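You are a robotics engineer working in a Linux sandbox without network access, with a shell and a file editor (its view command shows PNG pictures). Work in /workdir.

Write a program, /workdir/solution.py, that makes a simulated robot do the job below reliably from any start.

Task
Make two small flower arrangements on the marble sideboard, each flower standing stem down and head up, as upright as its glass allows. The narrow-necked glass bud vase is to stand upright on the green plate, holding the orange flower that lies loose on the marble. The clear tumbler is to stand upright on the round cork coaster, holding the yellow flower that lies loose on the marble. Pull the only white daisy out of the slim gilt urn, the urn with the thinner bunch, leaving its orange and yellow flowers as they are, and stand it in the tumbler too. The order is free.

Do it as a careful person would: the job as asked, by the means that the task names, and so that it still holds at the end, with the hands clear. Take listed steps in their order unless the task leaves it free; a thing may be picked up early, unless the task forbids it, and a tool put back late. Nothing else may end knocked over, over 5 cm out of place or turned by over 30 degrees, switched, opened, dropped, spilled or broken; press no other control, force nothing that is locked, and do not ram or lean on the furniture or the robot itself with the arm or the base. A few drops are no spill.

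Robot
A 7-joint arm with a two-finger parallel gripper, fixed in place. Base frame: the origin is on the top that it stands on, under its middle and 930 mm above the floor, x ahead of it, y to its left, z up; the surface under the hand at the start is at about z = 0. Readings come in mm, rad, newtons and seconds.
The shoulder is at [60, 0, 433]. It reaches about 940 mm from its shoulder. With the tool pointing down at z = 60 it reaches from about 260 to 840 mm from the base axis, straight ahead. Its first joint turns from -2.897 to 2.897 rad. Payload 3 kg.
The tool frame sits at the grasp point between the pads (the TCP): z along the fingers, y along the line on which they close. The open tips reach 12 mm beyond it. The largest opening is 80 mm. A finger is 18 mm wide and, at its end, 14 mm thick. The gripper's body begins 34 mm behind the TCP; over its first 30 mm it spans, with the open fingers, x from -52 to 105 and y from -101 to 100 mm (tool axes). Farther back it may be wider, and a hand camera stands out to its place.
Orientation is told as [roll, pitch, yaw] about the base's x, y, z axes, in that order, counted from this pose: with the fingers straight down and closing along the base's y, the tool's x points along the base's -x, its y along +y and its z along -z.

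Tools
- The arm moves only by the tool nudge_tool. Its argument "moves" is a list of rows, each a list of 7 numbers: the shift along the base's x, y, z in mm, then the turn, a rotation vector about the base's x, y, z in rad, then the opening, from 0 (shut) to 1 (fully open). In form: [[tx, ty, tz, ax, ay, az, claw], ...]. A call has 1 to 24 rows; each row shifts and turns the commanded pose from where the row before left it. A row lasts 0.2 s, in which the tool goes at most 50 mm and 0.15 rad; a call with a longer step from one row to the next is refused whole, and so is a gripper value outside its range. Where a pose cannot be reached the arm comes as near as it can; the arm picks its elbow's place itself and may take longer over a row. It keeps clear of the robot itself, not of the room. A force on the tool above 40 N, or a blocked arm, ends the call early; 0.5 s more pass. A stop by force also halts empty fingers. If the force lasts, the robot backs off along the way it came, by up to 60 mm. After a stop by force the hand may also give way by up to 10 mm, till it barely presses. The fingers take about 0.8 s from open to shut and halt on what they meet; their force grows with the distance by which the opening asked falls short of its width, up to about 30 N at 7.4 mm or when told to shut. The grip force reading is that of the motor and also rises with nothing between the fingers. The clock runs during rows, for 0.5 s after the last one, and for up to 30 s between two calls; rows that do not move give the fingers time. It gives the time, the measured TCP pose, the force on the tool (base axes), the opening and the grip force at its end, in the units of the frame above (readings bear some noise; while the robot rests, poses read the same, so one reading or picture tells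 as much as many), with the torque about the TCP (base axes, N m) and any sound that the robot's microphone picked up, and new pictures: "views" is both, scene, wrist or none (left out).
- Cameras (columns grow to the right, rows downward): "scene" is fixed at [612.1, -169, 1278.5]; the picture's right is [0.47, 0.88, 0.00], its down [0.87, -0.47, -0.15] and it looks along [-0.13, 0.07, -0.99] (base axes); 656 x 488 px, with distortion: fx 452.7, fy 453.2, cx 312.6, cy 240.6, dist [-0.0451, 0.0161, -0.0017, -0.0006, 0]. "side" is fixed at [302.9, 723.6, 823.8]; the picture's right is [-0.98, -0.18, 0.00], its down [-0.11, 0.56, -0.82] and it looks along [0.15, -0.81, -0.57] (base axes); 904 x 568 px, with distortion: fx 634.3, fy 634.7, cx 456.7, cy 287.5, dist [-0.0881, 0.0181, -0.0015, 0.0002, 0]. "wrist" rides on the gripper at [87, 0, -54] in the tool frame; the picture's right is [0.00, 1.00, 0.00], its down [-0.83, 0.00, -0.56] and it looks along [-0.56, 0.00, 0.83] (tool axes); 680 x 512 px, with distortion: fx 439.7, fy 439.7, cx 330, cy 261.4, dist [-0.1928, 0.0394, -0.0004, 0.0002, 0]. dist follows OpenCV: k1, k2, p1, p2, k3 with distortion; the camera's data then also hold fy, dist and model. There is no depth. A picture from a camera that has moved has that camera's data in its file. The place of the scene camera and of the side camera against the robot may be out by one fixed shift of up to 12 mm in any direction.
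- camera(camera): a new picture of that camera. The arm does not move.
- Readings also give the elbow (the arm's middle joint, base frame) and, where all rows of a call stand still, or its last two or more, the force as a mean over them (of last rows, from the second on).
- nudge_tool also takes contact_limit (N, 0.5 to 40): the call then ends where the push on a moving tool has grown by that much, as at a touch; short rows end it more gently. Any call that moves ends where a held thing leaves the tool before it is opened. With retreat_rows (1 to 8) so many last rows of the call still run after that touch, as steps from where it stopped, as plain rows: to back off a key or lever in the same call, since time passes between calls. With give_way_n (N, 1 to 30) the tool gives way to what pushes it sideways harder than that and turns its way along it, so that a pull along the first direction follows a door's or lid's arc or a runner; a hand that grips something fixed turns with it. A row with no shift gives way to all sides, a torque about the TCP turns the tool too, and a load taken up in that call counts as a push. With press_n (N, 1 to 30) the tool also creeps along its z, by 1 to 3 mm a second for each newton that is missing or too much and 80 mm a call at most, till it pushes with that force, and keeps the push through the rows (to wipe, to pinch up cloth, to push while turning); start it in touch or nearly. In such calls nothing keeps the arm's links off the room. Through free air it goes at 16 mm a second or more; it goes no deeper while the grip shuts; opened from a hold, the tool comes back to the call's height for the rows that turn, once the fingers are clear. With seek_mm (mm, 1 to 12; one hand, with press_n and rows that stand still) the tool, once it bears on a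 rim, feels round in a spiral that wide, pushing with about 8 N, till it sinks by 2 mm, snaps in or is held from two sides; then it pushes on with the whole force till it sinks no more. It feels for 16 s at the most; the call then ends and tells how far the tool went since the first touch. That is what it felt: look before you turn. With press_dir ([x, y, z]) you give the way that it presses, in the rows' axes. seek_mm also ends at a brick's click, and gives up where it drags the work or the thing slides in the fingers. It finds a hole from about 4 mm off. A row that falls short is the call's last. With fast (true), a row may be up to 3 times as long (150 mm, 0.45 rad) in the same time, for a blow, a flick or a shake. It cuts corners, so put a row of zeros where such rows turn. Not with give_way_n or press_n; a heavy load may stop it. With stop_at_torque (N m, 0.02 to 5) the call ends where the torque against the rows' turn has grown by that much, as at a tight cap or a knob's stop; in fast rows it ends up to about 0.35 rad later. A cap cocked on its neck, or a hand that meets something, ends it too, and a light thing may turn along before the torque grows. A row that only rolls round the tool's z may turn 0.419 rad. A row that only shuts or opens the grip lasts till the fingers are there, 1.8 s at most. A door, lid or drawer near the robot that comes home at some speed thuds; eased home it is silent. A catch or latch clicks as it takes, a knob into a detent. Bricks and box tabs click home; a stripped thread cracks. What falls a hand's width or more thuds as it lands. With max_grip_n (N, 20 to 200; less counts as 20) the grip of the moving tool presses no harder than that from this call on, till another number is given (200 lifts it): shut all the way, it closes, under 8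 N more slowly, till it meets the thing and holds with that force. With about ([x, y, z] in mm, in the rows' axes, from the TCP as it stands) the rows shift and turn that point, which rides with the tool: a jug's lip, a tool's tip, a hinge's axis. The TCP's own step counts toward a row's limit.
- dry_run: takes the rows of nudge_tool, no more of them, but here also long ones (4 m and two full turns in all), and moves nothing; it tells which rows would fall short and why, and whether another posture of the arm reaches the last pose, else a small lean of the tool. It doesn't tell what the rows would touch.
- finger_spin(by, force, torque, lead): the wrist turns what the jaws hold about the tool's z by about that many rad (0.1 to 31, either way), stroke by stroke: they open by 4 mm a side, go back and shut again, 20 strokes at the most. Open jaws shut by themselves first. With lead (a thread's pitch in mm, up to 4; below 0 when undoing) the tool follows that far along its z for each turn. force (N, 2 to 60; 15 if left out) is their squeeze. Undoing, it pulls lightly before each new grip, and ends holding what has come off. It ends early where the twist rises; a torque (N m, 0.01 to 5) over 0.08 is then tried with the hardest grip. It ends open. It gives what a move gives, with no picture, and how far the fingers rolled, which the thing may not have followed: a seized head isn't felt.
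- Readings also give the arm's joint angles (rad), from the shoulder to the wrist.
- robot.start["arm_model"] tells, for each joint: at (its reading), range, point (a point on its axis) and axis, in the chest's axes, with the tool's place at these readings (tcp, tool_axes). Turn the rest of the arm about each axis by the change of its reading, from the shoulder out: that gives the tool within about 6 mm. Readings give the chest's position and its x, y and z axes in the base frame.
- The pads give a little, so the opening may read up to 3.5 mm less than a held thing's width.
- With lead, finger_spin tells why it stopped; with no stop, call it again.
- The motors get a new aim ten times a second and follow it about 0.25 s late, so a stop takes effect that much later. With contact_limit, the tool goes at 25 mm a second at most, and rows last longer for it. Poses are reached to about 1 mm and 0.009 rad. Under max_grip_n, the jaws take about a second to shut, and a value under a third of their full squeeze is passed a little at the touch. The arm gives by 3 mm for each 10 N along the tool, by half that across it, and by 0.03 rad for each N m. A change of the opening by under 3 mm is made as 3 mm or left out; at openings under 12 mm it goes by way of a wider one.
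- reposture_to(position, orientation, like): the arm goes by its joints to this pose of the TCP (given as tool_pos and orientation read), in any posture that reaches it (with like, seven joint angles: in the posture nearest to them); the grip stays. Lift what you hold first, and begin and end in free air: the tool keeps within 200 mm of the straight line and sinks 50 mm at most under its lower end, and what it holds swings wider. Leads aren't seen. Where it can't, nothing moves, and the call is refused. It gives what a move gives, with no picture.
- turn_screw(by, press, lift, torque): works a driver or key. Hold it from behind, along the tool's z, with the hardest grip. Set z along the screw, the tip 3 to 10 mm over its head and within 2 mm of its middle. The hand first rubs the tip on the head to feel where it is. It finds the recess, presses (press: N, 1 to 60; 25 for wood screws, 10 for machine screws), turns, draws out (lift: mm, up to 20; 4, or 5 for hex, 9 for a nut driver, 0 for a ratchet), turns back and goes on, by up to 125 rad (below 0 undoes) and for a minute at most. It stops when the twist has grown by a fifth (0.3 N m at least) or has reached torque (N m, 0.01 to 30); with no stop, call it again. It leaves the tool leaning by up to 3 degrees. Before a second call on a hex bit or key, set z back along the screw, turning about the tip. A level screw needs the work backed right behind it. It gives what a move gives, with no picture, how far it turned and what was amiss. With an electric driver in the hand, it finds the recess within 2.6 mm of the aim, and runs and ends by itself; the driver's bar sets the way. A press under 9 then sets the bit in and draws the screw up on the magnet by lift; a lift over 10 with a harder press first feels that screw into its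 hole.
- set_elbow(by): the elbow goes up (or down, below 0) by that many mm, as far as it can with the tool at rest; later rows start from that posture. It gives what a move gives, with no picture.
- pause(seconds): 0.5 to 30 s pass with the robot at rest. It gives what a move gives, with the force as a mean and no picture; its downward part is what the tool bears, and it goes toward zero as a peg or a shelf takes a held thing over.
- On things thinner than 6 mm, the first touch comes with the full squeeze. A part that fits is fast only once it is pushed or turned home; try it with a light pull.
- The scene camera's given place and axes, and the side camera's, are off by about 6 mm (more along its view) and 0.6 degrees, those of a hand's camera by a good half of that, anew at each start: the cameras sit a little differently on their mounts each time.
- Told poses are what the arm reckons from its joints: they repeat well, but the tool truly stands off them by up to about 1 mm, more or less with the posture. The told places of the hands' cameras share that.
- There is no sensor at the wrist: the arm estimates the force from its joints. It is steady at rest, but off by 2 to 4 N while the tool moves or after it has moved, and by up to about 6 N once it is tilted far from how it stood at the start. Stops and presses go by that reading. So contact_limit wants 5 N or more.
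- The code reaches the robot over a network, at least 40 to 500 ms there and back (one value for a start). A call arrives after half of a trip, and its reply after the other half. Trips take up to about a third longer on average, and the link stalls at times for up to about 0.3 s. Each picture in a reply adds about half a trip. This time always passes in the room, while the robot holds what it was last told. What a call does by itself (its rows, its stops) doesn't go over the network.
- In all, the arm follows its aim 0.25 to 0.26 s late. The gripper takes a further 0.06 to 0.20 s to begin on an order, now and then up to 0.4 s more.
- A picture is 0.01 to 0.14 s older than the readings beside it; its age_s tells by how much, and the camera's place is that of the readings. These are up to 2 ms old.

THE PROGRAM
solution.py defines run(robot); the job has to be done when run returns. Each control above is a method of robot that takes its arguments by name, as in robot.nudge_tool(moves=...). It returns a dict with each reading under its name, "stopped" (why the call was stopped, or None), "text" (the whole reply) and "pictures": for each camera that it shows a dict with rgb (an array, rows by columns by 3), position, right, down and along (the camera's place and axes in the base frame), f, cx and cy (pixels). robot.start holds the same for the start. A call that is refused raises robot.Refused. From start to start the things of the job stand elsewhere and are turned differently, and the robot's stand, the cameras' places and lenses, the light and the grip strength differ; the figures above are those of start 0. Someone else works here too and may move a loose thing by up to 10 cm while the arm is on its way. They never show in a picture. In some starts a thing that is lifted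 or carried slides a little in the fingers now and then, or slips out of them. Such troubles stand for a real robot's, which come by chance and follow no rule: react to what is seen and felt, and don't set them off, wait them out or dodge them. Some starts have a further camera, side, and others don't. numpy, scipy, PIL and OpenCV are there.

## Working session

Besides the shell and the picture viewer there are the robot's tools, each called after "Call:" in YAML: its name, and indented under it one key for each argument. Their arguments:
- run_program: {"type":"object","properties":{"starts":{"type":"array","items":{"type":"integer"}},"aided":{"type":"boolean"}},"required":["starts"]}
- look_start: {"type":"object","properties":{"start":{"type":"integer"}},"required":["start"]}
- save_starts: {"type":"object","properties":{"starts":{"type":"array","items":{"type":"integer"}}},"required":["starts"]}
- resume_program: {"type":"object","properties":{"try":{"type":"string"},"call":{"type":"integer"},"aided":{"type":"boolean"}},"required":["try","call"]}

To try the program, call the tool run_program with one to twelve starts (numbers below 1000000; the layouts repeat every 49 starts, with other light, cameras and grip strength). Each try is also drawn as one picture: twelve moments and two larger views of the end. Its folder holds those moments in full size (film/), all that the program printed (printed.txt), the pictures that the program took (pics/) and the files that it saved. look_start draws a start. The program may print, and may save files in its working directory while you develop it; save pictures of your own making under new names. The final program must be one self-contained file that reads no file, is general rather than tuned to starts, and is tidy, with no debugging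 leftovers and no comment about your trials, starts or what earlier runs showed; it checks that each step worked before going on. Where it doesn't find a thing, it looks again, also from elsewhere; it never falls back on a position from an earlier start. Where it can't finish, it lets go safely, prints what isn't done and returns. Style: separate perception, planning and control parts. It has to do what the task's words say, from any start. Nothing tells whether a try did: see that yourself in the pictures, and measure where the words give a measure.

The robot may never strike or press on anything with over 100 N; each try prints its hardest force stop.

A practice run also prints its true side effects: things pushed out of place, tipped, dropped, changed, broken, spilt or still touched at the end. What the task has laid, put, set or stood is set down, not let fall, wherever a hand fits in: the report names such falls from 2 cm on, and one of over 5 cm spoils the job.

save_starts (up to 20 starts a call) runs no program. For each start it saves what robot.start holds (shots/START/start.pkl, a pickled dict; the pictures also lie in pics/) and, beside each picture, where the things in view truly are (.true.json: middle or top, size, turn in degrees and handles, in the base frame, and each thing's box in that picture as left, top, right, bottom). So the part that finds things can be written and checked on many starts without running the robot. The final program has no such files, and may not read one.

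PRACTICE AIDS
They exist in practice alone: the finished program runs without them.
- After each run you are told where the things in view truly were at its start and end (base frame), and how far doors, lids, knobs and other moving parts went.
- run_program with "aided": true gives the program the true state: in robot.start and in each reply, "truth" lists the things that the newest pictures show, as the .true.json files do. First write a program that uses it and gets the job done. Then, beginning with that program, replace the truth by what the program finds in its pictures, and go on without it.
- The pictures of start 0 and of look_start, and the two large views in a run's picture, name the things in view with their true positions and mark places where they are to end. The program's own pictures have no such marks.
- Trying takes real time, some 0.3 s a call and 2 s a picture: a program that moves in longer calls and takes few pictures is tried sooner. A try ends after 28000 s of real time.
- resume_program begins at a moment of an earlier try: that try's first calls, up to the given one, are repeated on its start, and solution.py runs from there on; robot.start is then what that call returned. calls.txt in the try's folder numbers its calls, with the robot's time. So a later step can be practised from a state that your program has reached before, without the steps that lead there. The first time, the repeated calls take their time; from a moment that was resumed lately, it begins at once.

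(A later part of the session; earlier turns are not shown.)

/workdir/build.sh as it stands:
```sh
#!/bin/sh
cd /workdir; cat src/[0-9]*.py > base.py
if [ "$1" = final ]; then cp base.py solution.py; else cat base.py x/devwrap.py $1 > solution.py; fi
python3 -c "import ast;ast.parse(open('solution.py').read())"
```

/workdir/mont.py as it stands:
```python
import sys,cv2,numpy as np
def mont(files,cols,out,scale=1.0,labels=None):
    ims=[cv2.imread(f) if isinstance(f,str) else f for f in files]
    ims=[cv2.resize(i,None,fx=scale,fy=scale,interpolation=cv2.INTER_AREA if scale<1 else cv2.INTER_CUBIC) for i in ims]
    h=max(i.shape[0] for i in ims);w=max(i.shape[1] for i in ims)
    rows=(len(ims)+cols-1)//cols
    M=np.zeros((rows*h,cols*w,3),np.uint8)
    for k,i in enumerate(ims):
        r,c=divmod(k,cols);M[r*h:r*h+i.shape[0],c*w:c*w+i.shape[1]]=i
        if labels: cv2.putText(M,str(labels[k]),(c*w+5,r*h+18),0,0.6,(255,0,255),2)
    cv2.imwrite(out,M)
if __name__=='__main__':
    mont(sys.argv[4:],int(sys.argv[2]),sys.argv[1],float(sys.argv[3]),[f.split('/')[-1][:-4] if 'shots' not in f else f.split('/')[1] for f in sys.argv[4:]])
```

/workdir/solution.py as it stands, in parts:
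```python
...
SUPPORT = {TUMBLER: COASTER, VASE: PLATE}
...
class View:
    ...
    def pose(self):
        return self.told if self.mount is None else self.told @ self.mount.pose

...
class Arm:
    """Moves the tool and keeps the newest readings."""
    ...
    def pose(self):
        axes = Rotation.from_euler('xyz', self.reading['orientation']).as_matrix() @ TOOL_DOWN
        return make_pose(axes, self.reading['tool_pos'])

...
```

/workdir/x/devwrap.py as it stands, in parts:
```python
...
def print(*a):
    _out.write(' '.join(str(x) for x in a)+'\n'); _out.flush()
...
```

Call:
run_program:
  starts: [1000,1001,1002,1003,1004,1005,1006,1007,1008,1009,1010,1011]
  aided: false

```text
start 1000: the program ran to its end; ended at 409 s after 205 calls; force stops 0; side effects: none; picture: runs/043_start1000/film.png
truly, at the start (base frame, mm): spare silk marigold middle [430.0, -16.0, 13.0], turned 180.0 degrees; bud vase top [524.0, -51.0, 12.0], turned 153.0 degrees; bud vase middle [524.0, -51.0, 75.0], turned 153.0 degrees; side plate top [744.0, 23.0, 6.0], turned -136.0 degrees; tumbler middle [857.0, -202.0, 46.0], turned -171.0 degrees; coaster top [630.0, -238.0, 6.0], turned -122.0 degrees; silk daisy middle [188.0, -235.0, 319.0], turned -180.0 degrees; tumbler top [857.0, -202.0, 12.0], turned -171.0 degrees; spare silk marigold middle [310.0, -16.0, 13.0], turned 180.0 degrees; silk marigold middle [293.0, -226.0, 288.0], turned 180.0 degrees; silk marigold middle [273.0, -192.0, 289.0], turned -180.0 degrees; silk marigold middle [303.0, -293.0, 282.0], turned -180.0 degrees; silk marigold middle [281.0, -332.0, 285.0], turned 180.0 degrees; silk marigold middle [200.0, -178.0, 278.0], turned 180.0 degrees; silk marigold middle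 [300.0, -216.0, 251.0], turned 180.0 degrees; silk marigold middle [303.0, -261.0, 251.0], turned -180.0 degrees
truly, at the end (base frame, mm): spare silk marigold middle [742.0, 22.0, 133.0], turned 46.0 degrees; bud vase top [745.0, 22.0, 18.0], turned 153.0 degrees; bud vase middle [745.0, 22.0, 81.0], turned 153.0 degrees; side plate top [744.0, 23.0, 6.0], turned -136.0 degrees; tumbler middle [630.0, -236.0, 52.0], turned 109.0 degrees; coaster top [630.0, -238.0, 6.0], turned -122.0 degrees; silk daisy middle [573.0, -288.0, 104.0], turned -92.0 degrees; tumbler top [630.0, -236.0, 18.0], turned 109.0 degrees; spare silk marigold middle [616.0, -202.0, 132.0], turned 18.0 degrees; silk marigold middle [273.0, -192.0, 289.0], turned -180.0 degrees; silk marigold middle [293.0, -226.0, 288.0], turned 180.0 degrees; silk marigold middle [200.0, -178.0, 278.0], turned 180.0 degrees; silk marigold middle [303.0, -293.0, 282.0], turned -180.0 degrees
truly, parts that move: silver drawer slides from 0 (shut) to 400 (open) mm: 0 at the start, 0 to 0 on the way, 0 at the end; silver drawer ring turns from 0 (shut) to 120 (open) degrees: 0 at the start, 0 to 0 on the way, 0 at the end; drawer key turns from 0 (shut) to 90 (open) degrees: -0 at the start, -0 to -0 on the way, -0 at the end
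Both arrangements are made.

start 1001: the program ran to its end; ended at 362 s after 171 calls; force stops 0; side effects: none; picture: runs/043_start1001/film.png
truly, at the start (base frame, mm): spare silk marigold middle [328.0, -351.0, 13.0], turned 135.0 degrees; bud vase top [317.0, -642.0, 12.0], turned 33.0 degrees; bud vase middle [317.0, -642.0, 75.0], turned 33.0 degrees; side plate top [619.0, -600.0, 6.0], turned -21.0 degrees; tumbler middle [429.0, -767.0, 46.0], turned -24.0 degrees; coaster top [383.0, -458.0, 6.0], turned -134.0 degrees; silk daisy middle [3.0, -335.0, 319.0], turned 135.0 degrees; tumbler top [428.0, -767.0, 12.0], turned -24.0 degrees; spare silk marigold middle [243.0, -266.0, 13.0], turned 135.0 degrees; silk marigold middle [92.0, -364.0, 289.0], turned 135.0 degrees; silk marigold middle [51.0, -303.0, 278.0], turned 135.0 degrees
truly, at the end (base frame, mm): spare silk marigold middle [328.0, -351.0, 13.0], turned 135.0 degrees; bud vase top [619.0, -600.0, 18.0], turned 34.0 degrees; bud vase middle [619.0, -600.0, 81.0], turned 34.0 degrees; side plate top [619.0, -600.0, 6.0], turned -21.0 degrees; tumbler middle [387.0, -457.0, 52.0], turned -46.0 degrees; coaster top [384.0, -458.0, 6.0], turned -134.0 degrees; silk daisy middle [360.0, -384.0, 104.0], turned 160.0 degrees; tumbler top [387.0, -457.0, 18.0], turned -46.0 degrees; spare silk marigold middle [418.0, -438.0, 132.0], turned -59.0 degrees; silk marigold middle [92.0, -364.0, 289.0], turned 135.0 degrees; silk marigold middle [51.0, -303.0, 278.0], turned 135.0 degrees; silk marigold middle [83.0, -402.0, 288.0], turned 135.0 degrees; silk marigold middle [-26.0, -303.0, 287.0], turned 135.0 degrees; silk marigold middle [69.0, -322.0, 251.0],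 turned 135.0 degrees; silk marigold middle [43.0, -456.0, 282.0], turned 135.0 degrees
truly, parts that move: crystal drop turns from -50 (shut) to 50 (open) degrees: 0 at the start, 0 to 0 on the way, 0 at the end; silver drawer slides from 0 (shut) to 400 (open) mm: 0 at the start, 0 to 0 on the way, 0 at the end; silver drawer ring turns from 0 (shut) to 120 (open) degrees: 0 at the start, 0 to 0 on the way, 0 at the end; drawer key turns from 0 (shut) to 90 (open) degrees: -0 at the start, -0 to -0 on the way, -0 at the end; candle drawer ring turns from 0 (shut) to 120 (open) degrees: 0 at the start, 0 to 0 on the way, 0 at the end
Setback: no way was found to take the orange flower.
Setback: no way was found to take the orange flower.
Setback: no way was found to take the orange flower.
Setback: no way was found to take the orange flower.
Setback: no way was found to take the orange flower.
Not done: the orange flower does not stand upright in the bud vase.

start 1002: the program ran to its end; ended at 423 s after 226 calls; force stops 0; side effects: none; picture: runs/043_start1002/film.png
truly, at the start (base frame, mm): spare silk marigold middle [430.0, -16.0, 13.0], turned 180.0 degrees; bud vase top [375.0, -201.0, 12.0], turned 126.0 degrees; bud vase middle [375.0, -201.0, 75.0], turned 126.0 degrees; side plate top [604.0, 14.0, 6.0], turned 14.0 degrees; tumbler middle [833.0, 7.0, 46.0], turned 86.0 degrees; coaster top [759.0, -194.0, 6.0], turned 167.0 degrees; silk daisy middle [188.0, -235.0, 319.0], turned -180.0 degrees; tumbler top [833.0, 7.0, 12.0], turned 86.0 degrees; spare silk marigold middle [310.0, -16.0, 13.0], turned 180.0 degrees; silk marigold middle [293.0, -226.0, 288.0], turned 180.0 degrees; silk marigold middle [273.0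, -192.0, 289.0], turned -180.0 degrees; silk marigold middle [303.0, -293.0, 282.0], turned -180.0 degrees; silk marigold middle [281.0, -332.0, 285.0], turned 180.0 degrees; silk marigold middle [227.0, -357.0, 288.0], turned 180.0 degrees; silk marigold middle [200.0, -178.0, 278.0], turned 180.0 degrees; silk marigold middle [168.0, -334.0, 283.0], turned -180.0 degrees
truly, at the end (base frame, mm): spare silk marigold middle [606.0, 13.0, 133.0], turned 16.0 degrees; bud vase top [604.0, 14.0, 18.0], turned 150.0 degrees; bud vase middle [604.0, 14.0, 81.0], turned 150.0 degrees; side plate top [604.0, 14.0, 6.0], turned 14.0 degrees; tumbler middle [760.0, -195.0, 52.0], turned 85.0 degrees; coaster top [759.0, -194.0, 6.0], turned 167.0 degrees; silk daisy middle [740.0, -269.0, 104.0], turned -56.0 degrees; tumbler top [760.0, -195.0, 18.0], turned 85.0 degrees; spare silk marigold middle [792.0, -213.0, 132.0], turned 61.0 degrees; silk marigold middle [273.0, -192.0, 289.0], turned -180.0 degrees; silk marigold middle [293.0, -226.0, 288.0], turned 180.0 degrees; silk marigold middle [200.0, -178.0, 278.0], turned 180.0 degrees; silk marigold middle [303.0, -293.0, 282.0], turned -180.0 degrees; silk marigold middle [226.0, -180.0, 251.0], turned 180.0 degrees
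truly, parts that move: silver drawer slides from 0 (shut) to 400 (open) mm: 0 at the start, 0 to 0 on the way, 0 at the end; drawer key turns from 0 (shut) to 90 (open) degrees: -0 at the start, -0 to -0 on the way, -0 at the end; silver drawer ring turns from 0 (shut) to 120 (open) degrees: 0 at the start, 0 to 0 on the way, 0 at the end
Both arrangements are made.

start 1003: the program ran to its end; ended at 365 s after 200 calls; force stops 0; side effects: none; picture: runs/043_start1003/film.png
truly, at the start (base frame, mm): spare silk marigold middle [328.0, -351.0, 13.0], turned 135.0 degrees; bud vase top [206.0, -503.0, 12.0], turned -60.0 degrees; bud vase middle [206.0, -503.0, 75.0], turned -60.0 degrees; side plate top [501.0, -441.0, 6.0], turned -36.0 degrees; tumbler middle [496.0, -712.0, 46.0], turned 43.0 degrees; coaster top [299.0, -614.0, 6.0], turned -38.0 degrees; silk daisy middle [3.0, -335.0, 319.0], turned 135.0 degrees; tumbler top [496.0, -712.0, 12.0], turned 43.0 degrees; spare silk marigold middle [243.0, -266.0, 13.0], turned 135.0 degrees; silk marigold middle [92.0, -364.0, 289.0], turned 135.0 degrees; silk marigold middle [83.0, -402.0, 288.0], turned 135.0 degrees; silk marigold middle [43.0, -456.0, 282.0], turned 135.0 degrees; silk marigold middle [95.0, -401.0, 251.0], turned 135.0 degrees; silk marigold middle [51.0, -303.0, 278.0], turned 135.0 degrees; silk marigold middle [65.0, -434.0, 251.0], turned 135.0 degrees; silk marigold middle [69.0, -322.0, 251.0], turned 135.0 degrees
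truly, at the end (base frame, mm): spare silk marigold middle [504.0, -440.0, 133.0], turned -43.0 degrees; bud vase top [502.0, -440.0, 18.0], turned -60.0 degrees; bud vase middle [502.0, -440.0, 81.0], turned -60.0 degrees; side plate top [501.0, -441.0, 6.0], turned -36.0 degrees; tumbler middle [300.0, -610.0, 52.0], turned -6.0 degrees; coaster top [299.0, -614.0, 6.0], turned -38.0 degrees; silk daisy middle [225.0, -628.0, 103.0], turned -120.0 degrees; tumbler top [300.0, -610.0, 18.0], turned -6.0 degrees; spare silk marigold middle [301.0, -574.0, 132.0], turned 3.0 degrees; silk marigold middle [92.0, -364.0, 289.0], turned 135.0 degrees; silk marigold middle [51.0, -303.0, 278.0], turned 135.0 degrees; silk marigold middle [83.0, -402.0, 288.0], turned 135.0 degrees; silk marigold middle [-26.0, -303.0, 287.0], turned 135.0 degrees; silk marigold middle [69.0, -322.0, 251.0], turned 135.0 degrees; silk marigold middle [43.0, -456.0, 282.0], turned 135.0 degrees
truly, parts that move: crystal drop turns from -50 (shut) to 50 (open) degrees: 0 at the start, 0 to 0 on the way, 0 at the end; silver drawer slides from 0 (shut) to 400 (open) mm: 0 at the start, 0 to 0 on the way, 0 at the end; drawer key turns from 0 (shut) to 90 (open) degrees: -0 at the start, -0 to -0 on the way, -0 at the end; silver drawer ring turns from 0 (shut) to 120 (open) degrees: 0 at the start, 0 to 0 on the way, 0 at the end
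Both arrangements are made.

start 1004: the program ran to its end; ended at 406 s after 194 calls; force stops 0; side effects: none; picture: runs/043_start1004/film.png
truly, at the start (base frame, mm): spare silk marigold middle [364.0, -315.0, 13.0], turned 135.0 degrees; bud vase top [169.0, -429.0, 12.0], turned -3.0 degrees; bud vase middle [169.0, -429.0, 75.0], turned -3.0 degrees; side plate top [501.0, -383.0, 6.0], turned 44.0 degrees; tumbler middle [615.0, -560.0, 46.0], turned 167.0 degrees; coaster top [393.0, -535.0, 6.0], turned 57.0 degrees; silk daisy middle [38.0, -299.0, 319.0], turned 135.0 degrees; tumbler top [615.0, -560.0, 12.0], turned 167.0 degrees; spare silk marigold middle [279.0, -230.0, 13.0], turned 135.0 degrees; silk marigold middle [128.0, -329.0, 289.0], turned 135.0 degrees; silk marigold middle [87.0, -268.0, 278.0], turned 135.0 degrees; silk marigold middle [104.0, -287.0, 251.0], turned 135.0 degrees
truly, at the end (base frame, mm): spare silk marigold middle [504.0, -382.0, 133.0], turned -15.0 degrees; bud vase top [502.0, -383.0, 18.0], turned 43.0 degrees; bud vase middle [502.0, -383.0, 81.0], turned 43.0 degrees; side plate top [501.0, -383.0, 6.0], turned 44.0 degrees; tumbler middle [393.0, -535.0, 52.0], turned 138.0 degrees; coaster top [393.0, -534.0, 6.0], turned 57.0 degrees; silk daisy middle [325.0, -571.0, 104.0], turned -108.0 degrees; tumbler top [393.0, -535.0, 18.0], turned 138.0 degrees; spare silk marigold middle [384.0, -500.0, 132.0], turned 16.0 degrees; silk marigold middle [128.0, -329.0, 289.0], turned 135.0 degrees; silk marigold middle [118.0, -367.0, 288.0], turned 135.0 degrees; silk marigold middle [87.0, -268.0, 278.0], turned 135.0 degrees; silk marigold middle [9.0, -267.0, 287.0], turned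 135.0 degrees; silk marigold middle [78.0, -421.0, 282.0], turned 135.0 degrees; silk marigold middle [104.0, -287.0, 251.0], turned 135.0 degrees; silk marigold middle [35.0, -434.0, 285.0], turned 135.0 degrees
truly, parts that move: crystal drop turns from -50 (shut) to 50 (open) degrees: 0 at the start, 0 to 0 on the way, 0 at the end; crystal drop turns from -50 (shut) to 50 (open) degrees: -0 at the start, -0 to -0 on the way, -0 at the end; drawer key turns from 0 (shut) to 90 (open) degrees: -0 at the start, -0 to -0 on the way, -0 at the end
Both arrangements are made.

start 1005: the program ran to its end; ended at 492 s after 221 calls; force stops 0; side effects: none; picture: runs/043_start1005/film.png
truly, at the start (base frame, mm): spare silk marigold middle [380.0, -16.0, 13.0], turned 180.0 degrees; bud vase middle [470.0, -175.0, 75.0], turned -8.0 degrees; side plate top [737.0, 72.0, 6.0], turned -95.0 degrees; tumbler middle [844.0, -141.0, 46.0], turned 138.0 degrees; coaster top [589.0, -171.0, 6.0], turned 173.0 degrees; silk daisy middle [138.0, -235.0, 319.0], turned -180.0 degrees; tumbler top [844.0, -141.0, 12.0], turned 138.0 degrees; spare silk marigold middle [260.0, -16.0, 13.0], turned 180.0 degrees; silk marigold middle [223.0, -192.0, 289.0], turned -180.0 degrees; silk marigold middle [243.0, -226.0, 288.0], turned 180.0 degrees; silk marigold middle [250.0, -216.0, 251.0], turned 180.0 degrees; silk marigold middle [150.0, -178.0, 278.0], turned 180.0 degrees; silk marigold middle [253.0, -292.0, 282.0], turned -180.0 degrees; silk marigold middle [176.0, -179.0, 251.0], turned -180.0 degrees; silk marigold middle [253.0, -261.0, 251.0], turned -180.0 degrees
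truly, at the end (base frame, mm): spare silk marigold middle [741.0, 72.0, 133.0], turned 44.0 degrees; bud vase top [739.0, 71.0, 18.0], turned 20.0 degrees; bud vase middle [739.0, 71.0, 81.0], turned 20.0 degrees; side plate top [737.0, 72.0, 6.0], turned -95.0 degrees; tumbler middle [591.0, -163.0, 52.0], turned 86.0 degrees; coaster top [590.0, -170.0, 6.0], turned 173.0 degrees; silk daisy middle [546.0, -226.0, 103.0], turned -82.0 degrees; tumbler top [591.0, -163.0, 18.0], turned 86.0 degrees; spare silk marigold middle [574.0, -132.0, 132.0], turned 23.0 degrees; silk marigold middle [223.0, -192.0, 289.0], turned -180.0 degrees; silk marigold middle [243.0, -226.0, 288.0], turned 180.0 degrees; silk marigold middle [150.0, -178.0, 278.0], turned 180.0 degrees; silk marigold middle [253.0, -292.0, 282.0], turned -180.0 degrees
truly, parts that move: drawer key turns from 0 (shut) to 90 (open) degrees: -0 at the start, -0 to -0 on the way, -0 at the end; silver drawer slides from 0 (shut) to 400 (open) mm: 0 at the start, 0 to 0 on the way, 0 at the end; silver drawer ring turns from 0 (shut) to 120 (open) degrees: 0 at the start, 0 to 0 on the way, 0 at the end
Both arrangements are made.

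start 1006: the program ran to its end; ended at 381 s after 207 calls; force stops 0; side effects: none; picture: runs/043_start1006/film.png
truly, at the start (base frame, mm): spare silk marigold middle [364.0, -315.0, 13.0], turned 135.0 degrees; bud vase top [193.0, -408.0, 12.0], turned 84.0 degrees; bud vase middle [193.0, -408.0, 75.0], turned 84.0 degrees; side plate top [659.0, -554.0, 6.0], turned 6.0 degrees; tumbler middle [488.0, -713.0, 46.0], turned 53.0 degrees; coaster top [349.0, -562.0, 6.0], turned -82.0 degrees; silk daisy middle [38.0, -299.0, 319.0], turned 135.0 degrees; tumbler top [488.0, -713.0, 12.0], turned 53.0 degrees; spare silk marigold middle [279.0, -230.0, 13.0], turned 135.0 degrees; silk marigold middle [118.0, -367.0, 288.0], turned 135.0 degrees; silk marigold middle [78.0, -421.0, 282.0], turned 135.0 degrees; silk marigold middle [35.0, -434.0, 285.0], turned 135.0 degrees; silk marigold middle [128.0, -329.0, 289.0], turned 135.0 degrees; silk marigold middle [101.0, -398.0, 251.0], turned 135.0 degrees; silk marigold middle [130.0, -365.0, 251.0], turned 135.0 degrees; silk marigold middle [56.0, -437.0, 254.0], turned 135.0 degrees
truly, at the end (base frame, mm): spare silk marigold middle [659.0, -550.0, 133.0], turned 3.0 degrees; bud vase top [658.0, -553.0, 18.0], turned 163.0 degrees; bud vase middle [658.0, -553.0, 81.0], turned 163.0 degrees; side plate top [659.0, -554.0, 6.0], turned 6.0 degrees; tumbler middle [352.0, -561.0, 52.0], turned 51.0 degrees; coaster top [349.0, -562.0, 6.0], turned -82.0 degrees; silk daisy middle [370.0, -636.0, 103.0], turned -27.0 degrees; tumbler top [352.0, -561.0, 18.0], turned 51.0 degrees; spare silk marigold middle [377.0, -536.0, 132.0], turned -44.0 degrees; silk marigold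 middle [128.0, -329.0, 289.0], turned 135.0 degrees; silk marigold middle [118.0, -367.0, 288.0], turned 135.0 degrees; silk marigold middle [87.0, -268.0, 278.0], turned 135.0 degrees; silk marigold middle [9.0, -267.0, 287.0], turned 135.0 degrees; silk marigold middle [78.0, -421.0, 282.0], turned 135.0 degrees; silk marigold middle [104.0, -287.0, 251.0], turned 135.0 degrees; silk marigold middle [35.0, -434.0, 285.0], turned 135.0 degrees
truly, parts that move: silver drawer slides from 0 (shut) to 400 (open) mm: 0 at the start, 0 to 0 on the way, 0 at the end; drawer key turns from 0 (shut) to 90 (open) degrees: -0 at the start, -0 to -0 on the way, -0 at the end; silver drawer ring turns from 0 (shut) to 120 (open) degrees: 0 at the start, 0 to 0 on the way, 0 at the end
Both arrangements are made.

start 1007: the program ran to its end; ended at 383 s after 197 calls; force stops 0; side effects: none; picture: runs/043_start1007/film.png
truly, at the start (base frame, mm): spare silk marigold middle [328.0, -351.0, 13.0], turned 135.0 degrees; bud vase top [225.0, -494.0, 12.0], turned -50.0 degrees; bud vase middle [225.0, -494.0, 75.0], turned -50.0 degrees; side plate top [564.0, -523.0, 6.0], turned 155.0 degrees; tumbler middle [469.0, -705.0, 46.0], turned 154.0 degrees; coaster top [364.0, -620.0, 6.0], turned 100.0 degrees; silk daisy middle [3.0, -335.0, 319.0], turned 135.0 degrees; tumbler top [469.0, -705.0, 12.0], turned 154.0 degrees; spare silk marigold middle [243.0, -266.0, 13.0], turned 135.0 degrees
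truly, at the end (base frame, mm): spare silk marigold middle [562.0, -523.0, 133.0], turned -1.0 degrees; bud vase top [562.0, -520.0, 18.0], turned -25.0 degrees; bud vase middle [562.0, -520.0, 81.0], turned -25.0 degrees; side plate top [564.0, -523.0, 6.0], turned 155.0 degrees; tumbler middle [366.0, -615.0, 52.0], turned 158.0 degrees; coaster top [364.0, -620.0, 6.0], turned 100.0 degrees; silk daisy middle [289.0, -616.0, 103.0], turned -133.0 degrees; tumbler top [366.0, -615.0, 18.0], turned 158.0 degrees; spare silk marigold middle [373.0, -580.0, 132.0], turned -15.0 degrees; silk marigold middle [92.0, -364.0, 289.0], turned 135.0 degrees; silk marigold middle [51.0, -303.0, 278.0], turned 135.0 degrees; silk marigold middle [83.0, -402.0, 288.0], turned 135.0 degrees; silk marigold middle [-26.0, -303.0, 287.0], turned 135.0 degrees; silk marigold middle [69.0, -322.0, 251.0], turned 135.0 degrees; silk marigold middle [43.0, -456.0, 282.0], turned 135.0 degrees
truly, parts that move: crystal drop turns from -50 (shut) to 50 (open) degrees: 0 at the start, 0 to 0 on the way, 0 at the end; silver drawer slides from 0 (shut) to 400 (open) mm: 0 at the start, 0 to 0 on the way, 0 at the end; drawer key turns from 0 (shut) to 90 (open) degrees: -0 at the start, -0 to -0 on the way, -0 at the end; silver drawer ring turns from 0 (shut) to 120 (open) degrees: 0 at the start, 0 to 0 on the way, 0 at the end; candle drawer ring turns from 0 (shut) to 120 (open) degrees: 0 at the start, 0 to 0 on the way, 0 at the end
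Both arrangements are made.

start 1008: the program ran to its end; ended at 361 s after 192 calls; force stops 0; side effects: none; picture: runs/043_start1008/film.png
truly, at the start (base frame, mm): spare silk marigold middle [328.0, -351.0, 13.0], turned 135.0 degrees; bud vase top [163.0, -442.0, 12.0], turned -91.0 degrees; bud vase middle [163.0, -442.0, 75.0], turned -91.0 degrees; side plate top [502.0, -457.0, 6.0], turned 145.0 degrees; tumbler middle [543.0, -721.0, 46.0], turned -30.0 degrees; coaster top [360.0, -599.0, 6.0], turned -3.0 degrees; silk daisy middle [3.0, -335.0, 319.0], turned 135.0 degrees; tumbler top [543.0, -721.0, 12.0], turned -30.0 degrees; spare silk marigold middle [243.0, -266.0, 13.0], turned 135.0 degrees; silk marigold middle [-56.0, -449.0, 288.0], turned 135.0 degrees; silk marigold middle [-1.0, -469.0, 285.0], turned 135.0 degrees; silk marigold middle [-82.0, -390.0, 283.0], turned 135.0 degrees; silk marigold middle [43.0, -456.0, 282.0], turned 135.0 degrees; silk marigold middle [-78.0, -349.0, 281.0], turned 135.0 degrees; silk marigold middle [83.0, -402.0, 288.0], turned 135.0 degrees; silk marigold middle [-55.0, -445.0, 250.0], turned 135.0 degrees
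truly, at the end (base frame, mm): spare silk marigold middle [503.0, -456.0, 133.0], turned -41.0 degrees; bud vase top [501.0, -457.0, 18.0], turned -66.0 degrees; bud vase middle [501.0, -457.0, 81.0], turned -66.0 degrees; side plate top [502.0, -457.0, 6.0], turned 145.0 degrees; tumbler middle [361.0, -602.0, 52.0], turned -56.0 degrees; coaster top [360.0, -599.0, 6.0], turned -3.0 degrees; silk daisy middle [286.0, -621.0, 104.0], turned -119.0 degrees; tumbler top [361.0, -602.0, 18.0], turned -56.0 degrees; spare silk marigold middle [360.0, -638.0, 132.0], turned -1.0 degrees; silk marigold middle [92.0, -364.0, 289.0], turned 135.0 degrees; silk marigold middle [51.0, -303.0, 278.0], turned 135.0 degrees; silk marigold middle [83.0, -402.0, 288.0], turned 135.0 degrees; silk marigold middle [-26.0, -303.0, 287.0], turned 135.0 degrees; silk marigold middle [69.0, -322.0, 251.0], turned 135.0 degrees; silk marigold middle [43.0, -456.0, 282.0], turned 135.0 degrees
truly, parts that move: crystal drop turns from -50 (shut) to 50 (open) degrees: 0 at the start, 0 to 0 on the way, 0 at the end; silver drawer slides from 0 (shut) to 400 (open) mm: 0 at the start, 0 to 0 on the way, 0 at the end; drawer key turns from 0 (shut) to 90 (open) degrees: -0 at the start, -0 to -0 on the way, -0 at the end; silver drawer ring turns from 0 (shut) to 120 (open) degrees: 0 at the start, 0 to 0 on the way, 0 at the end
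Both arrangements are made.

start 1009: the program ran to its end; ended at 1059 s after 512 calls; force stops 0; side effects: none; picture: runs/043_start1009/film.png
truly, at the start (base frame, mm): spare silk marigold middle [328.0, -351.0, 13.0], turned 135.0 degrees; bud vase top [201.0, -477.0, 12.0], turned -62.0 degrees; bud vase middle [201.0, -477.0, 75.0], turned -62.0 degrees; side plate top [507.0, -432.0, 6.0], turned -109.0 degrees; tumbler middle [631.0, -646.0, 46.0], turned -85.0 degrees; coaster top [312.0, -641.0, 6.0], turned 59.0 degrees; silk daisy middle [3.0, -335.0, 319.0], turned 135.0 degrees; tumbler top [631.0, -646.0, 12.0], turned -85.0 degrees; spare silk marigold middle [243.0, -266.0, 13.0], turned 135.0 degrees; silk marigold middle [-56.0, -449.0, 288.0], turned 135.0 degrees; silk marigold middle [-1.0, -469.0, 285.0], turned 135.0 degrees; silk marigold middle [-82.0, -390.0, 283.0], turned 135.0 degrees; silk marigold middle [43.0, -456.0, 282.0], turned 135.0 degrees; silk marigold middle [83.0, -402.0, 288.0], turned 135.0 degrees; silk marigold middle [-78.0, -349.0, 281.0], turned 135.0 degrees; silk marigold middle [-22.0, -474.0, 250.0], turned 135.0 degrees
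truly, at the end (base frame, mm): spare silk marigold middle [510.0, -436.0, 133.0], turned 0.0 degrees; bud vase top [508.0, -434.0, 18.0], turned -62.0 degrees; bud vase middle [508.0, -434.0, 81.0], turned -62.0 degrees; side plate top [507.0, -432.0, 6.0], turned -109.0 degrees; tumbler middle [566.0, -550.0, 56.0], turned -90.0 degrees; coaster top [312.0, -641.0, 6.0], turned 59.0 degrees; silk daisy middle [3.0, -335.0, 319.0], turned 135.0 degrees; tumbler top [559.0, -538.0, 25.0], turned -90.0 degrees; spare silk marigold middle [243.0, -266.0, 13.0], turned 135.0 degrees; silk marigold middle [92.0, -364.0, 289.0], turned 135.0 degrees; silk marigold middle [51.0, -303.0, 278.0], turned 135.0 degrees; silk marigold middle [83.0, -402.0, 288.0], turned 135.0 degrees; silk marigold middle [-26.0, -303.0, 287.0], turned 135.0 degrees; silk marigold middle [69.0, -322.0, 251.0], turned 135.0 degrees; silk marigold middle [43.0, -456.0, 282.0], turned 135.0 degrees
truly, parts that move: crystal drop turns from -50 (shut) to 50 (open) degrees: 0 at the start, 0 to 0 on the way, 0 at the end; drawer key turns from 0 (shut) to 90 (open) degrees: -0 at the start, -0 to -0 on the way, -0 at the end; silver drawer slides from 0 (shut) to 400 (open) mm: 0 at the start, 0 to 0 on the way, 0 at the end; silver drawer ring turns from 0 (shut) to 120 (open) degrees: 0 at the start, 0 to 0 on the way, 0 at the end
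Setback: the tumbler has moved.
Setback: a move ended early (stopped in row 5: the held thing left the tool; the commanded pose is now the measured one).
Setback: the tumbler is not where it was.
Setback: the tumbler is not where it was.
Setback: the tumbler is not where it was.
Setback: the tumbler is not where it was.
Setback: the tumbler is not where it was.
Setback: the tumbler is not where it was.
Setback: the tumbler is not where it was.
Setback: the tumbler is not where it was.
Setback: the tumbler is not where it was.
Setback: the tumbler is not where it was.
Setback: the tumbler is not where it was.
Setback: the tumbler is not where it was.
Setback: the tumbler is not where it was.
Setback: the tumbler is not where it was.
Setback: the tumbler is not where it was.
Setback: the tumbler is not where it was.
Setback: the tumbler is not where it was.
Not done: the tumbler does not stand upright on the cork coaster; the white daisy does not stand upright in the tumbler; the yellow flower does not stand upright in the tumbler.

start 1010: the program ran to its end; ended at 432 s after 192 calls; force stops 0; side effects: none; picture: runs/043_start1010/film.png
truly, at the start (base frame, mm): spare silk marigold middle [328.0, -351.0, 13.0], turned 135.0 degrees; bud vase top [216.0, -552.0, 12.0], turned -85.0 degrees; bud vase middle [216.0, -552.0, 75.0], turned -85.0 degrees; side plate top [476.0, -469.0, 6.0], turned -173.0 degrees; tumbler middle [631.0, -615.0, 46.0], turned 78.0 degrees; coaster top [315.0, -651.0, 6.0], turned 147.0 degrees; silk daisy middle [3.0, -335.0, 319.0], turned 135.0 degrees; tumbler top [631.0, -615.0, 12.0], turned 78.0 degrees; spare silk marigold middle [243.0, -266.0, 13.0], turned 135.0 degrees; silk marigold middle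 [92.0, -364.0, 289.0], turned 135.0 degrees; silk marigold middle [83.0, -402.0, 288.0], turned 135.0 degrees; silk marigold middle [51.0, -303.0, 278.0], turned 135.0 degrees; silk marigold middle [69.0, -322.0, 251.0], turned 135.0 degrees; silk marigold middle [95.0, -401.0, 251.0], turned 135.0 degrees; silk marigold middle [43.0, -456.0, 282.0], turned 135.0 degrees; silk marigold middle [28.0, -287.0, 252.0], turned 134.0 degrees
truly, at the end (base frame, mm): spare silk marigold middle [472.0, -469.0, 133.0], turned -45.0 degrees; bud vase top [475.0, -471.0, 18.0], turned -85.0 degrees; bud vase middle [475.0, -471.0, 81.0], turned -85.0 degrees; side plate top [476.0, -469.0, 6.0], turned -173.0 degrees; tumbler middle [315.0, -647.0, 52.0], turned -1.0 degrees; coaster top [315.0, -650.0, 6.0], turned 147.0 degrees; silk daisy middle [238.0, -644.0, 103.0], turned -135.0 degrees; tumbler top [315.0, -647.0, 18.0], turned -1.0 degrees; spare silk marigold middle [313.0, -611.0, 132.0], turned 0.0 degrees; silk marigold middle [92.0, -364.0, 289.0], turned 135.0 degrees; silk marigold middle [51.0, -303.0, 278.0], turned 135.0 degrees; silk marigold middle [83.0, -402.0, 288.0], turned 135.0 degrees; silk marigold middle [-26.0, -303.0, 287.0], turned 135.0 degrees; silk marigold middle [69.0, -322.0, 251.0], turned 135.0 degrees; silk marigold middle [43.0, -456.0, 282.0], turned 135.0 degrees
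truly, parts that move: silver drawer slides from 0 (shut) to 400 (open) mm: 0 at the start, 0 to 0 on the way, 0 at the end; drawer key turns from 0 (shut) to 90 (open) degrees: -0 at the start, -0 to -0 on the way, -0 at the end; silver drawer ring turns from 0 (shut) to 120 (open) degrees: 0 at the start, 0 to 0 on the way, 0 at the end; candle drawer ring turns from 0 (shut) to 120 (open) degrees: 0 at the start, 0 to 0 on the way, 0 at the end
Both arrangements are made.

start 1011: the program ran to its end; ended at 365 s after 190 calls; force stops 0; side effects: none; picture: runs/043_start1011/film.png
truly, at the start (base frame, mm): spare silk marigold middle [364.0, -315.0, 13.0], turned 135.0 degrees; bud vase top [299.0, -511.0, 12.0], turned 45.0 degrees; bud vase middle [299.0, -511.0, 75.0], turned 45.0 degrees; side plate top [626.0, -506.0, 6.0], turned -141.0 degrees; tumbler middle [467.0, -702.0, 46.0], turned 156.0 degrees; coaster top [361.0, -624.0, 6.0], turned 57.0 degrees; silk daisy middle [38.0, -299.0, 319.0], turned 135.0 degrees; tumbler top [467.0, -702.0, 12.0], turned 156.0 degrees; spare silk marigold middle [279.0, -230.0, 13.0], turned 135.0 degrees; silk marigold middle [118.0, -367.0, 288.0], turned 135.0 degrees; silk marigold middle [128.0, -329.0, 289.0], turned 135.0 degrees; silk marigold middle [78.0, -421.0, 282.0], turned 135.0 degrees; silk marigold middle [35.0, -434.0, 285.0], turned 135.0 degrees; silk marigold middle [87.0, -268.0, 278.0], turned 135.0 degrees; silk marigold middle [-21.0, -413.0, 288.0], turned 135.0 degrees; silk marigold middle [9.0, -267.0, 287.0], turned 135.0 degrees
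truly, at the end (base frame, mm): spare silk marigold middle [624.0, -510.0, 133.0], turned 10.0 degrees; bud vase top [624.0, -507.0, 18.0], turned 20.0 degrees; bud vase middle [624.0, -507.0, 81.0], turned 20.0 degrees; side plate top [626.0, -506.0, 6.0], turned -141.0 degrees; tumbler middle [362.0, -624.0, 52.0], turned -180.0 degrees; coaster top [361.0, -624.0, 6.0], turned 57.0 degrees; silk daisy middle [295.0, -587.0, 103.0], turned -163.0 degrees; tumbler top [362.0, -624.0, 18.0], turned -180.0 degrees; spare silk marigold middle [380.0, -593.0, 133.0], turned -31.0 degrees; silk marigold middle [128.0, -329.0, 289.0], turned 135.0 degrees; silk marigold middle [118.0, -367.0, 288.0], turned 135.0 degrees; silk marigold middle [87.0, -268.0, 278.0], turned 135.0 degrees; silk marigold middle [9.0, -267.0, 287.0], turned 135.0 degrees; silk marigold middle [78.0, -421.0, 282.0], turned 135.0 degrees; silk marigold middle [104.0, -287.0, 251.0], turned 135.0 degrees; silk marigold middle [35.0, -434.0, 285.0], turned 135.0 degrees
truly, parts that move: crystal drop turns from -50 (shut) to 50 (open) degrees: 0 at the start, 0 to 0 on the way, 0 at the end; silver drawer slides from 0 (shut) to 400 (open) mm: 0 at the start, 0 to 0 on the way, 0 at the end; drawer key turns from 0 (shut) to 90 (open) degrees: -0 at the start, -0 to -0 on the way, -0 at the end; silver drawer ring turns from 0 (shut) to 120 (open) degrees: 0 at the start, 0 to 0 on the way, 0 at the end; candle drawer ring turns from 0 (shut) to 120 (open) degrees: 0 at the start, 0 to 0 on the way, 0 at the end
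Both arrangements are made.
```

View /workdir/runs/043_start1009/film.png

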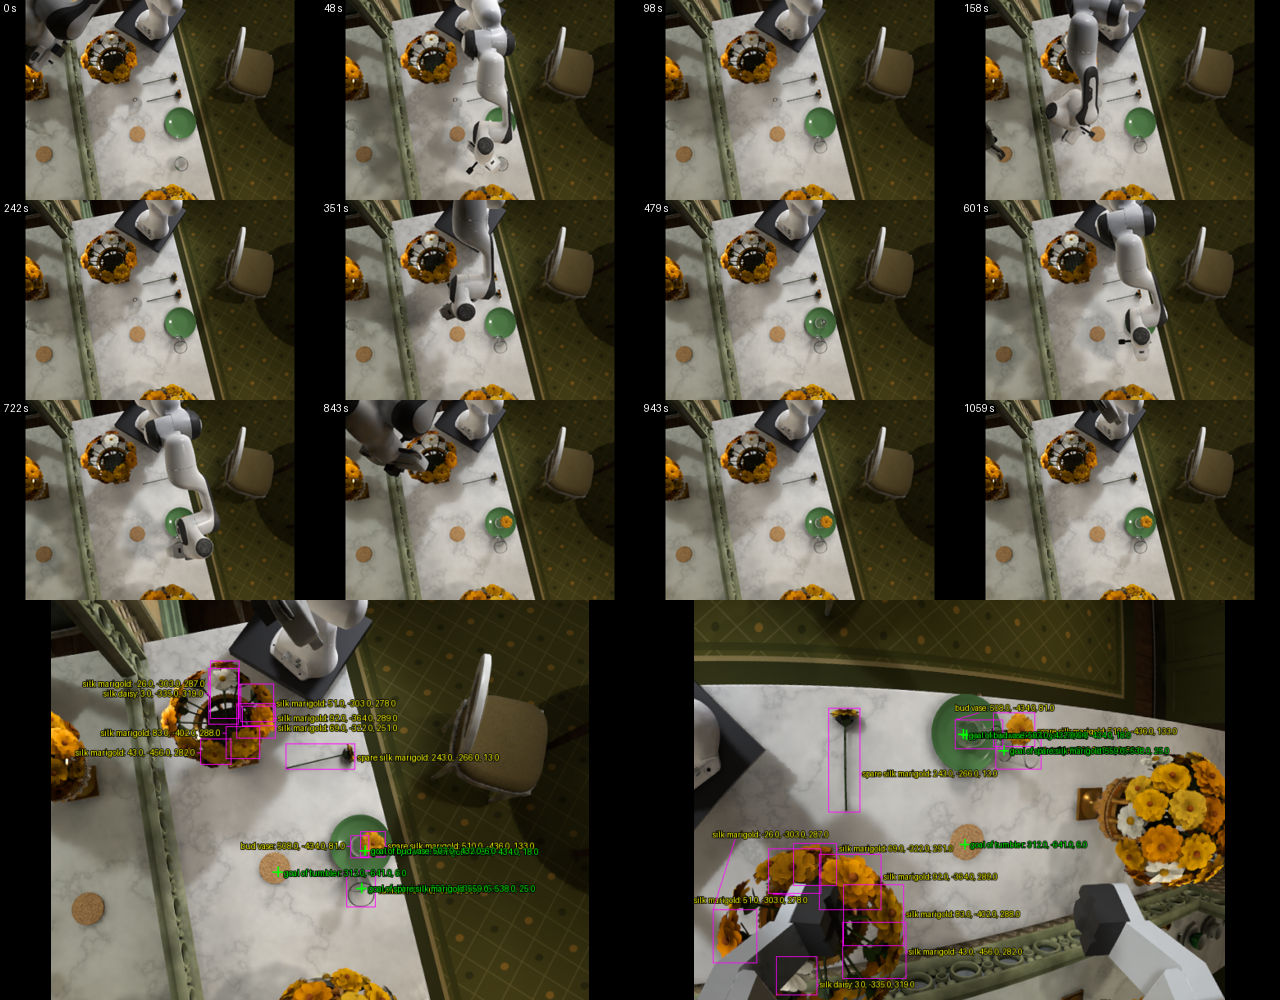

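```bash
cd /workdir && sed -n 1,62p runs/043_start1009/calls.txt | cut -c1-190; ls runs/043_start1009/pics | head -30
```

```text
1 0.9 s nudge_tool
2 3.2 s nudge_tool
3 6.1 s reposture_to
4 8.9 s reposture_to
5 10.0 s nudge_tool
6 11.1 s nudge_tool
7 13.5 s reposture_to
8 15.3 s nudge_tool
9 23.0 s nudge_tool
10 24.9 s reposture_to
11 26.6 s reposture_to
12 28.6 s reposture_to
13 29.6 s nudge_tool
14 31.6 s reposture_to
15 32.8 s nudge_tool
16 34.4 s reposture_to
17 35.7 s reposture_to
18 38.9 s reposture_to
19 42.0 s reposture_to
20 43.5 s reposture_to
21 44.6 s reposture_to
22 45.6 s nudge_tool
23 48.2 s reposture_to
24 50.1 s reposture_to
25 51.7 s reposture_to
26 52.8 s nudge_tool
27 54.2 s nudge_tool
28 56.4 s reposture_to
29 59.1 s reposture_to
30 60.0 s nudge_tool
31 62.8 s reposture_to
32 65.5 s reposture_to
33 66.7 s reposture_to
34 67.7 s nudge_tool
35 70.3 s reposture_to
36 74.0 s reposture_to
37 75.1 s nudge_tool
38 77.4 s reposture_to
39 78.4 s nudge_tool
40 81.1 s nudge_tool
41 82.1 s nudge_tool
42 84.5 s nudge_tool
43 86.3 s nudge_tool
44 87.8 s nudge_tool
45 89.7 s nudge_tool
46 91.5 s nudge_tool
47 93.6 s reposture_to
48 96.3 s reposture_to
49 98.3 s reposture_to
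50 100.0 s nudge_tool
51 101.2 s nudge_tool
52 103.7 s reposture_to
53 105.7 s nudge_tool
54 108.3 s reposture_to
55 110.0 s reposture_to
56 111.8 s reposture_to
57 112.8 s nudge_tool
58 115.2 s reposture_to
59 116.3 s nudge_tool
60 119.9 s reposture_to
61 123.0 s reposture_to
62 124.0 s nudge_tool
000_scene.json
000_scene.png
000_side.json
000_side.png
000_wrist.json
000_wrist.png
001_scene.json
001_scene.png
006_wrist.json
006_wrist.png
007_scene.json
007_scene.png
009_wrist.json
009_wrist.png
016_wrist.json
016_wrist.png
018_wrist.json
018_wrist.png
027_wrist.json
027_wrist.png
032_wrist.json
032_wrist.png
037_wrist.json
037_wrist.png
043_wrist.json
043_wrist.png
047_wrist.json
047_wrist.png
049_wrist.json
049_wrist.png
```

```bash
cd /workdir && cat > x/early.py <<'E'
_send=Arm.send
def _s(self,steps,views='none',**k):
    r=_send(self,steps,views,**k)
    if _J[0] and _J[0].layout.held in SUPPORT: print('      send',len(steps),'sum',np.sum(steps,axis=0)[:3],'->',self.pose[:3,3],'z',self.pose[:3,2]*100,'foot',_J[0].foot,'open',self.opening,'grip',self.reading['grip_force'],self.reading['ft_force'],r, '|',self.reading['text'][-200:] if r else '')
    return r
Arm.send=_s
MOST_STEPS=3
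E
./build.sh x/early.py; tail -3 solution.py
```

```text
    return r
Arm.send=_s
MOST_STEPS=3
```

Call:
run_program:
  starts: [1009]
  aided: true

```text
start 1009: the program ran to its end; ended at 88 s after 43 calls; force stops 0; side effects: none; picture: runs/044_start1009/film.png
truly, at the start (base frame, mm): spare silk marigold middle [328.0, -351.0, 13.0], turned 135.0 degrees; bud vase top [201.0, -477.0, 12.0], turned -62.0 degrees; bud vase middle [201.0, -477.0, 75.0], turned -62.0 degrees; side plate top [507.0, -432.0, 6.0], turned -109.0 degrees; tumbler middle [631.0, -646.0, 46.0], turned -85.0 degrees; coaster top [312.0, -641.0, 6.0], turned 59.0 degrees; silk daisy middle [3.0, -335.0, 319.0], turned 135.0 degrees; tumbler top [631.0, -646.0, 12.0], turned -85.0 degrees; spare silk marigold middle [243.0, -266.0, 13.0], turned 135.0 degrees; silk marigold middle [-56.0, -449.0, 288.0], turned 135.0 degrees; silk marigold middle [-1.0, -469.0, 285.0], turned 135.0 degrees; silk marigold middle [-82.0, -390.0, 283.0], turned 135.0 degrees; silk marigold middle [43.0, -456.0, 282.0], turned 135.0 degrees; silk marigold middle [83.0, -402.0, 288.0], turned 135.0 degrees; silk marigold middle [-78.0, -349.0, 281.0], turned 135.0 degrees; silk marigold middle [-22.0, -474.0, 250.0], turned 135.0 degrees
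truly, at the end (base frame, mm): spare silk marigold middle [328.0, -351.0, 13.0], turned 135.0 degrees; bud vase top [201.0, -477.0, 12.0], turned -62.0 degrees; bud vase middle [201.0, -477.0, 75.0], turned -62.0 degrees; side plate top [507.0, -432.0, 6.0], turned -109.0 degrees; tumbler middle [313.0, -643.0, 52.0], turned -136.0 degrees; coaster top [312.0, -642.0, 6.0], turned 59.0 degrees; silk daisy middle [3.0, -335.0, 319.0], turned 135.0 degrees; tumbler top [313.0, -643.0, 18.0], turned -136.0 degrees; spare silk marigold middle [243.0, -266.0, 13.0], turned 135.0 degrees; silk marigold middle [92.0, -364.0, 289.0], turned 135.0 degrees; silk marigold middle [51.0, -303.0, 278.0], turned 135.0 degrees; silk marigold middle [83.0, -402.0, 288.0], turned 135.0 degrees; silk marigold middle [-26.0, -303.0, 287.0], turned 135.0 degrees; silk marigold middle [69.0, -322.0, 251.0], turned 135.0 degrees; silk marigold middle [43.0, -456.0, 282.0], turned 135.0 degrees
truly, parts that move: crystal drop turns from -50 (shut) to 50 (open) degrees: 0 at the start, 0 to 0 on the way, 0 at the end; silver drawer slides from 0 (shut) to 400 (open) mm: 0 at the start, 0 to 0 on the way, 0 at the end
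```

```bash
cd /workdir && cut -c1-220 runs/044_start1009/dev.txt; cat runs/044_start1009/calls.txt | sed -n 20,43p | tr '\n' ';'; python -c "
from mont import mont
import glob
f=sorted(glob.glob('runs/043_start1009/pics/*wrist.png'))
print(f[6:16])
mont(f[6:15],3,'v.png',0.7)"
```

```text
   [0 __init__<__init__] t 1 open 80.0
search  t 1 cpu 0 mount [0. 0. 0. 0. 0. 0.]
   [1 surveys<search] t 10 open 80.0
   [2 surveys<search] t 11 open 80.0
   [3 surveys<search] t 15 open 80.0
      spot green plate False [ 513.8 -437.2    0. ] err [ 6.8 -5.2]
      spot cork coaster True [ 317.8 -646.9    0. ] err [ 5.8 -5.9]
      spot bud vase False [ 210.  -479.8    0. ] err [ 9.  -2.8]
      spot tumbler False [ 639.1 -647.5    0. ] err [ 8.1 -1.5]
      match white daisy slim urn 3 -0.07 0.69 tilt 0.9 tip [-2.  16.1  0. ] true tilt 1 off [  3.2 -33.7 -20.5]
      match yellow flower tumbler 3 0.18 0.00 tilt 38.4 tip [ 13.6 -29.    0. ] 
      match orange flower bud vase 3 0.09 0.00 tilt 12.8 tip [  3.  -24.8   0. ] 
      match orange flower None 3 0.52 0.38 tilt 84.8 tip [ 171.9 -352.9    2.5] true tilt 85 off [ 8.3 -5.2 -0.2]
      match yellow flower None 3 0.52 0.47 tilt 84.8 tip [ 255.7 -435.6    2.5] true tilt 85 off [ 8.2 -3.7 -0.2]
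pick_glass tumbler t 15 cpu 6 mount [0. 0. 0. 0. 0. 0.]
   [4 look<locate] t 30 open 36.5
      spot cork coaster True [ 315.7 -646.     0. ] err [ 3.7 -5. ]
   [5 look<locate] t 33 open 36.5
      spot tumbler True [ 634.6 -647.     0. ] err [ 3.6 -1. ]
   [6 look<locate] t 46 open 36.5
      spot tumbler True [ 632.5 -645.5    0. ] err [1.5 0.5]
   [7 pick_glass] t 54 open 36.5
      spot tumbler True [ 631.9 -645.9    0. ] err [0.9 0.1]
   [8 pick_glass] t 58 open 36.5
      spot tumbler True [ 632.1 -645.8    0. ] err [1.1 0.2]
      send 3 sum [ 0.  0. 20.] -> [ 595.  -653.3  102.5] z [ 19.5 -54.3 -81.7] foot [ 631.5 -645.4   19.8] open 5.3 grip 42.6 [3.6, 0.2, -5.8] None | 
place_glass tumbler t 64 cpu 8 mount [-2.   2.7 -8.1 -0.1 -0.3  0. ]
      send 19 sum [-311.9   33.9   20.2] -> [ 284.2 -619.5  123.1] z [-28.4 -49.5 -82.1] foot [ 314.2 -641.9   40.5] open 5.3 grip 42.6 [1.9, -1.2, -1.9] None | 
      send 1 sum [0. 0. 0.] -> [ 283.8 -619.6  123.1] z [-28.4 -49.5 -82.1] foot [ 313.8 -642.    40.5] open 5.3 grip 42.7 [1.4, -1.1, -1.8] None | 
   [9 place_glass] t 70 open 5.3
      true in hand [-20.4 -34.5  32.4] tilt 1
      lies_still True
      send 20 sum [  0.    0.  -48.5] -> [ 283.9 -620.1   88.6] z [-28.4 -49.8 -81.9] foot [ 313.9 -642.8    6.1] open 5.3 grip 43.2 [2.4, -0.5, -4.2] stopped in row 17: the force on the tool changed by as much as was as
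stopped in row 17: the force on the tool changed by as much as was asked; the commanded pose now lies on the row's line, as far along as the tool got
      touch True short 14.0 stopped in row 17: the force on the tool changed by as much as was asked; the commanded pose now lies on the row's line, as far along as the tool got [2.4, -0.5, -4.2]
      send 3 sum [0. 0. 0.] -> [ 283.9 -620.1   88.6] z [-28.4 -49.8 -81.9] foot [ 313.9 -642.8    6.1] open 36.3 grip 0.1 [1.9, -0.6, -3.3] None | 
   [10 lower_glass<place_glass] t 79 open 36.3
      spot tumbler True [ 312.8 -642.7    6. ] err [-0.2  0.3]
go_to_lookout  t 81 cpu 8 mount [-2.   2.7 -8.1 -0.1 -0.3  0. ]
Not done: the bud vase does not stand upright on the green plate; the white daisy does not stand upright in the tumbler; the yellow flower does not stand upright in the tumbler; the orange flower does not stand upright i
END t 87.9
20 43.5 s reposture_to;21 44.6 s reposture_to;22 45.6 s nudge_tool;23 47.6 s reposture_to;24 49.0 s reposture_to;25 50.1 s reposture_to;26 51.8 s reposture_to;27 53.3 s reposture_to;28 54.3 s nudge_tool;29 57.0 s nudge_tool;30 58.0 s nudge_tool;31 60.3 s nudge_tool;32 62.1 s nudge_tool;33 63.6 s nudge_tool;34 68.5 s nudge_tool;35 69.5 s nudge_tool;36 74.0 s nudge_tool;37 75.8 s nudge_tool;38 78.1 s nudge_tool;39 79.1 s nudge_tool;40 81.2 s nudge_tool;41 83.3 s reposture_to;42 85.6 s reposture_to;43 87.9 s reposture_to;['runs/043_start1009/pics/032_wrist.png', 'runs/043_start1009/pics/037_wrist.png', 'runs/043_start1009/pics/043_wrist.png', 'runs/043_start1009/pics/047_wrist.png', 'runs/043_start1009/pics/049_wrist.png', 'runs/043_start1009/pics/052_wrist.png', 'runs/043_start1009/pics/064_wrist.png', 'runs/043_start1009/pics/067_wrist.png', 'runs/043_start1009/pics/072_wrist.png', 'runs/043_start1009/pics/075_wrist.png']
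```

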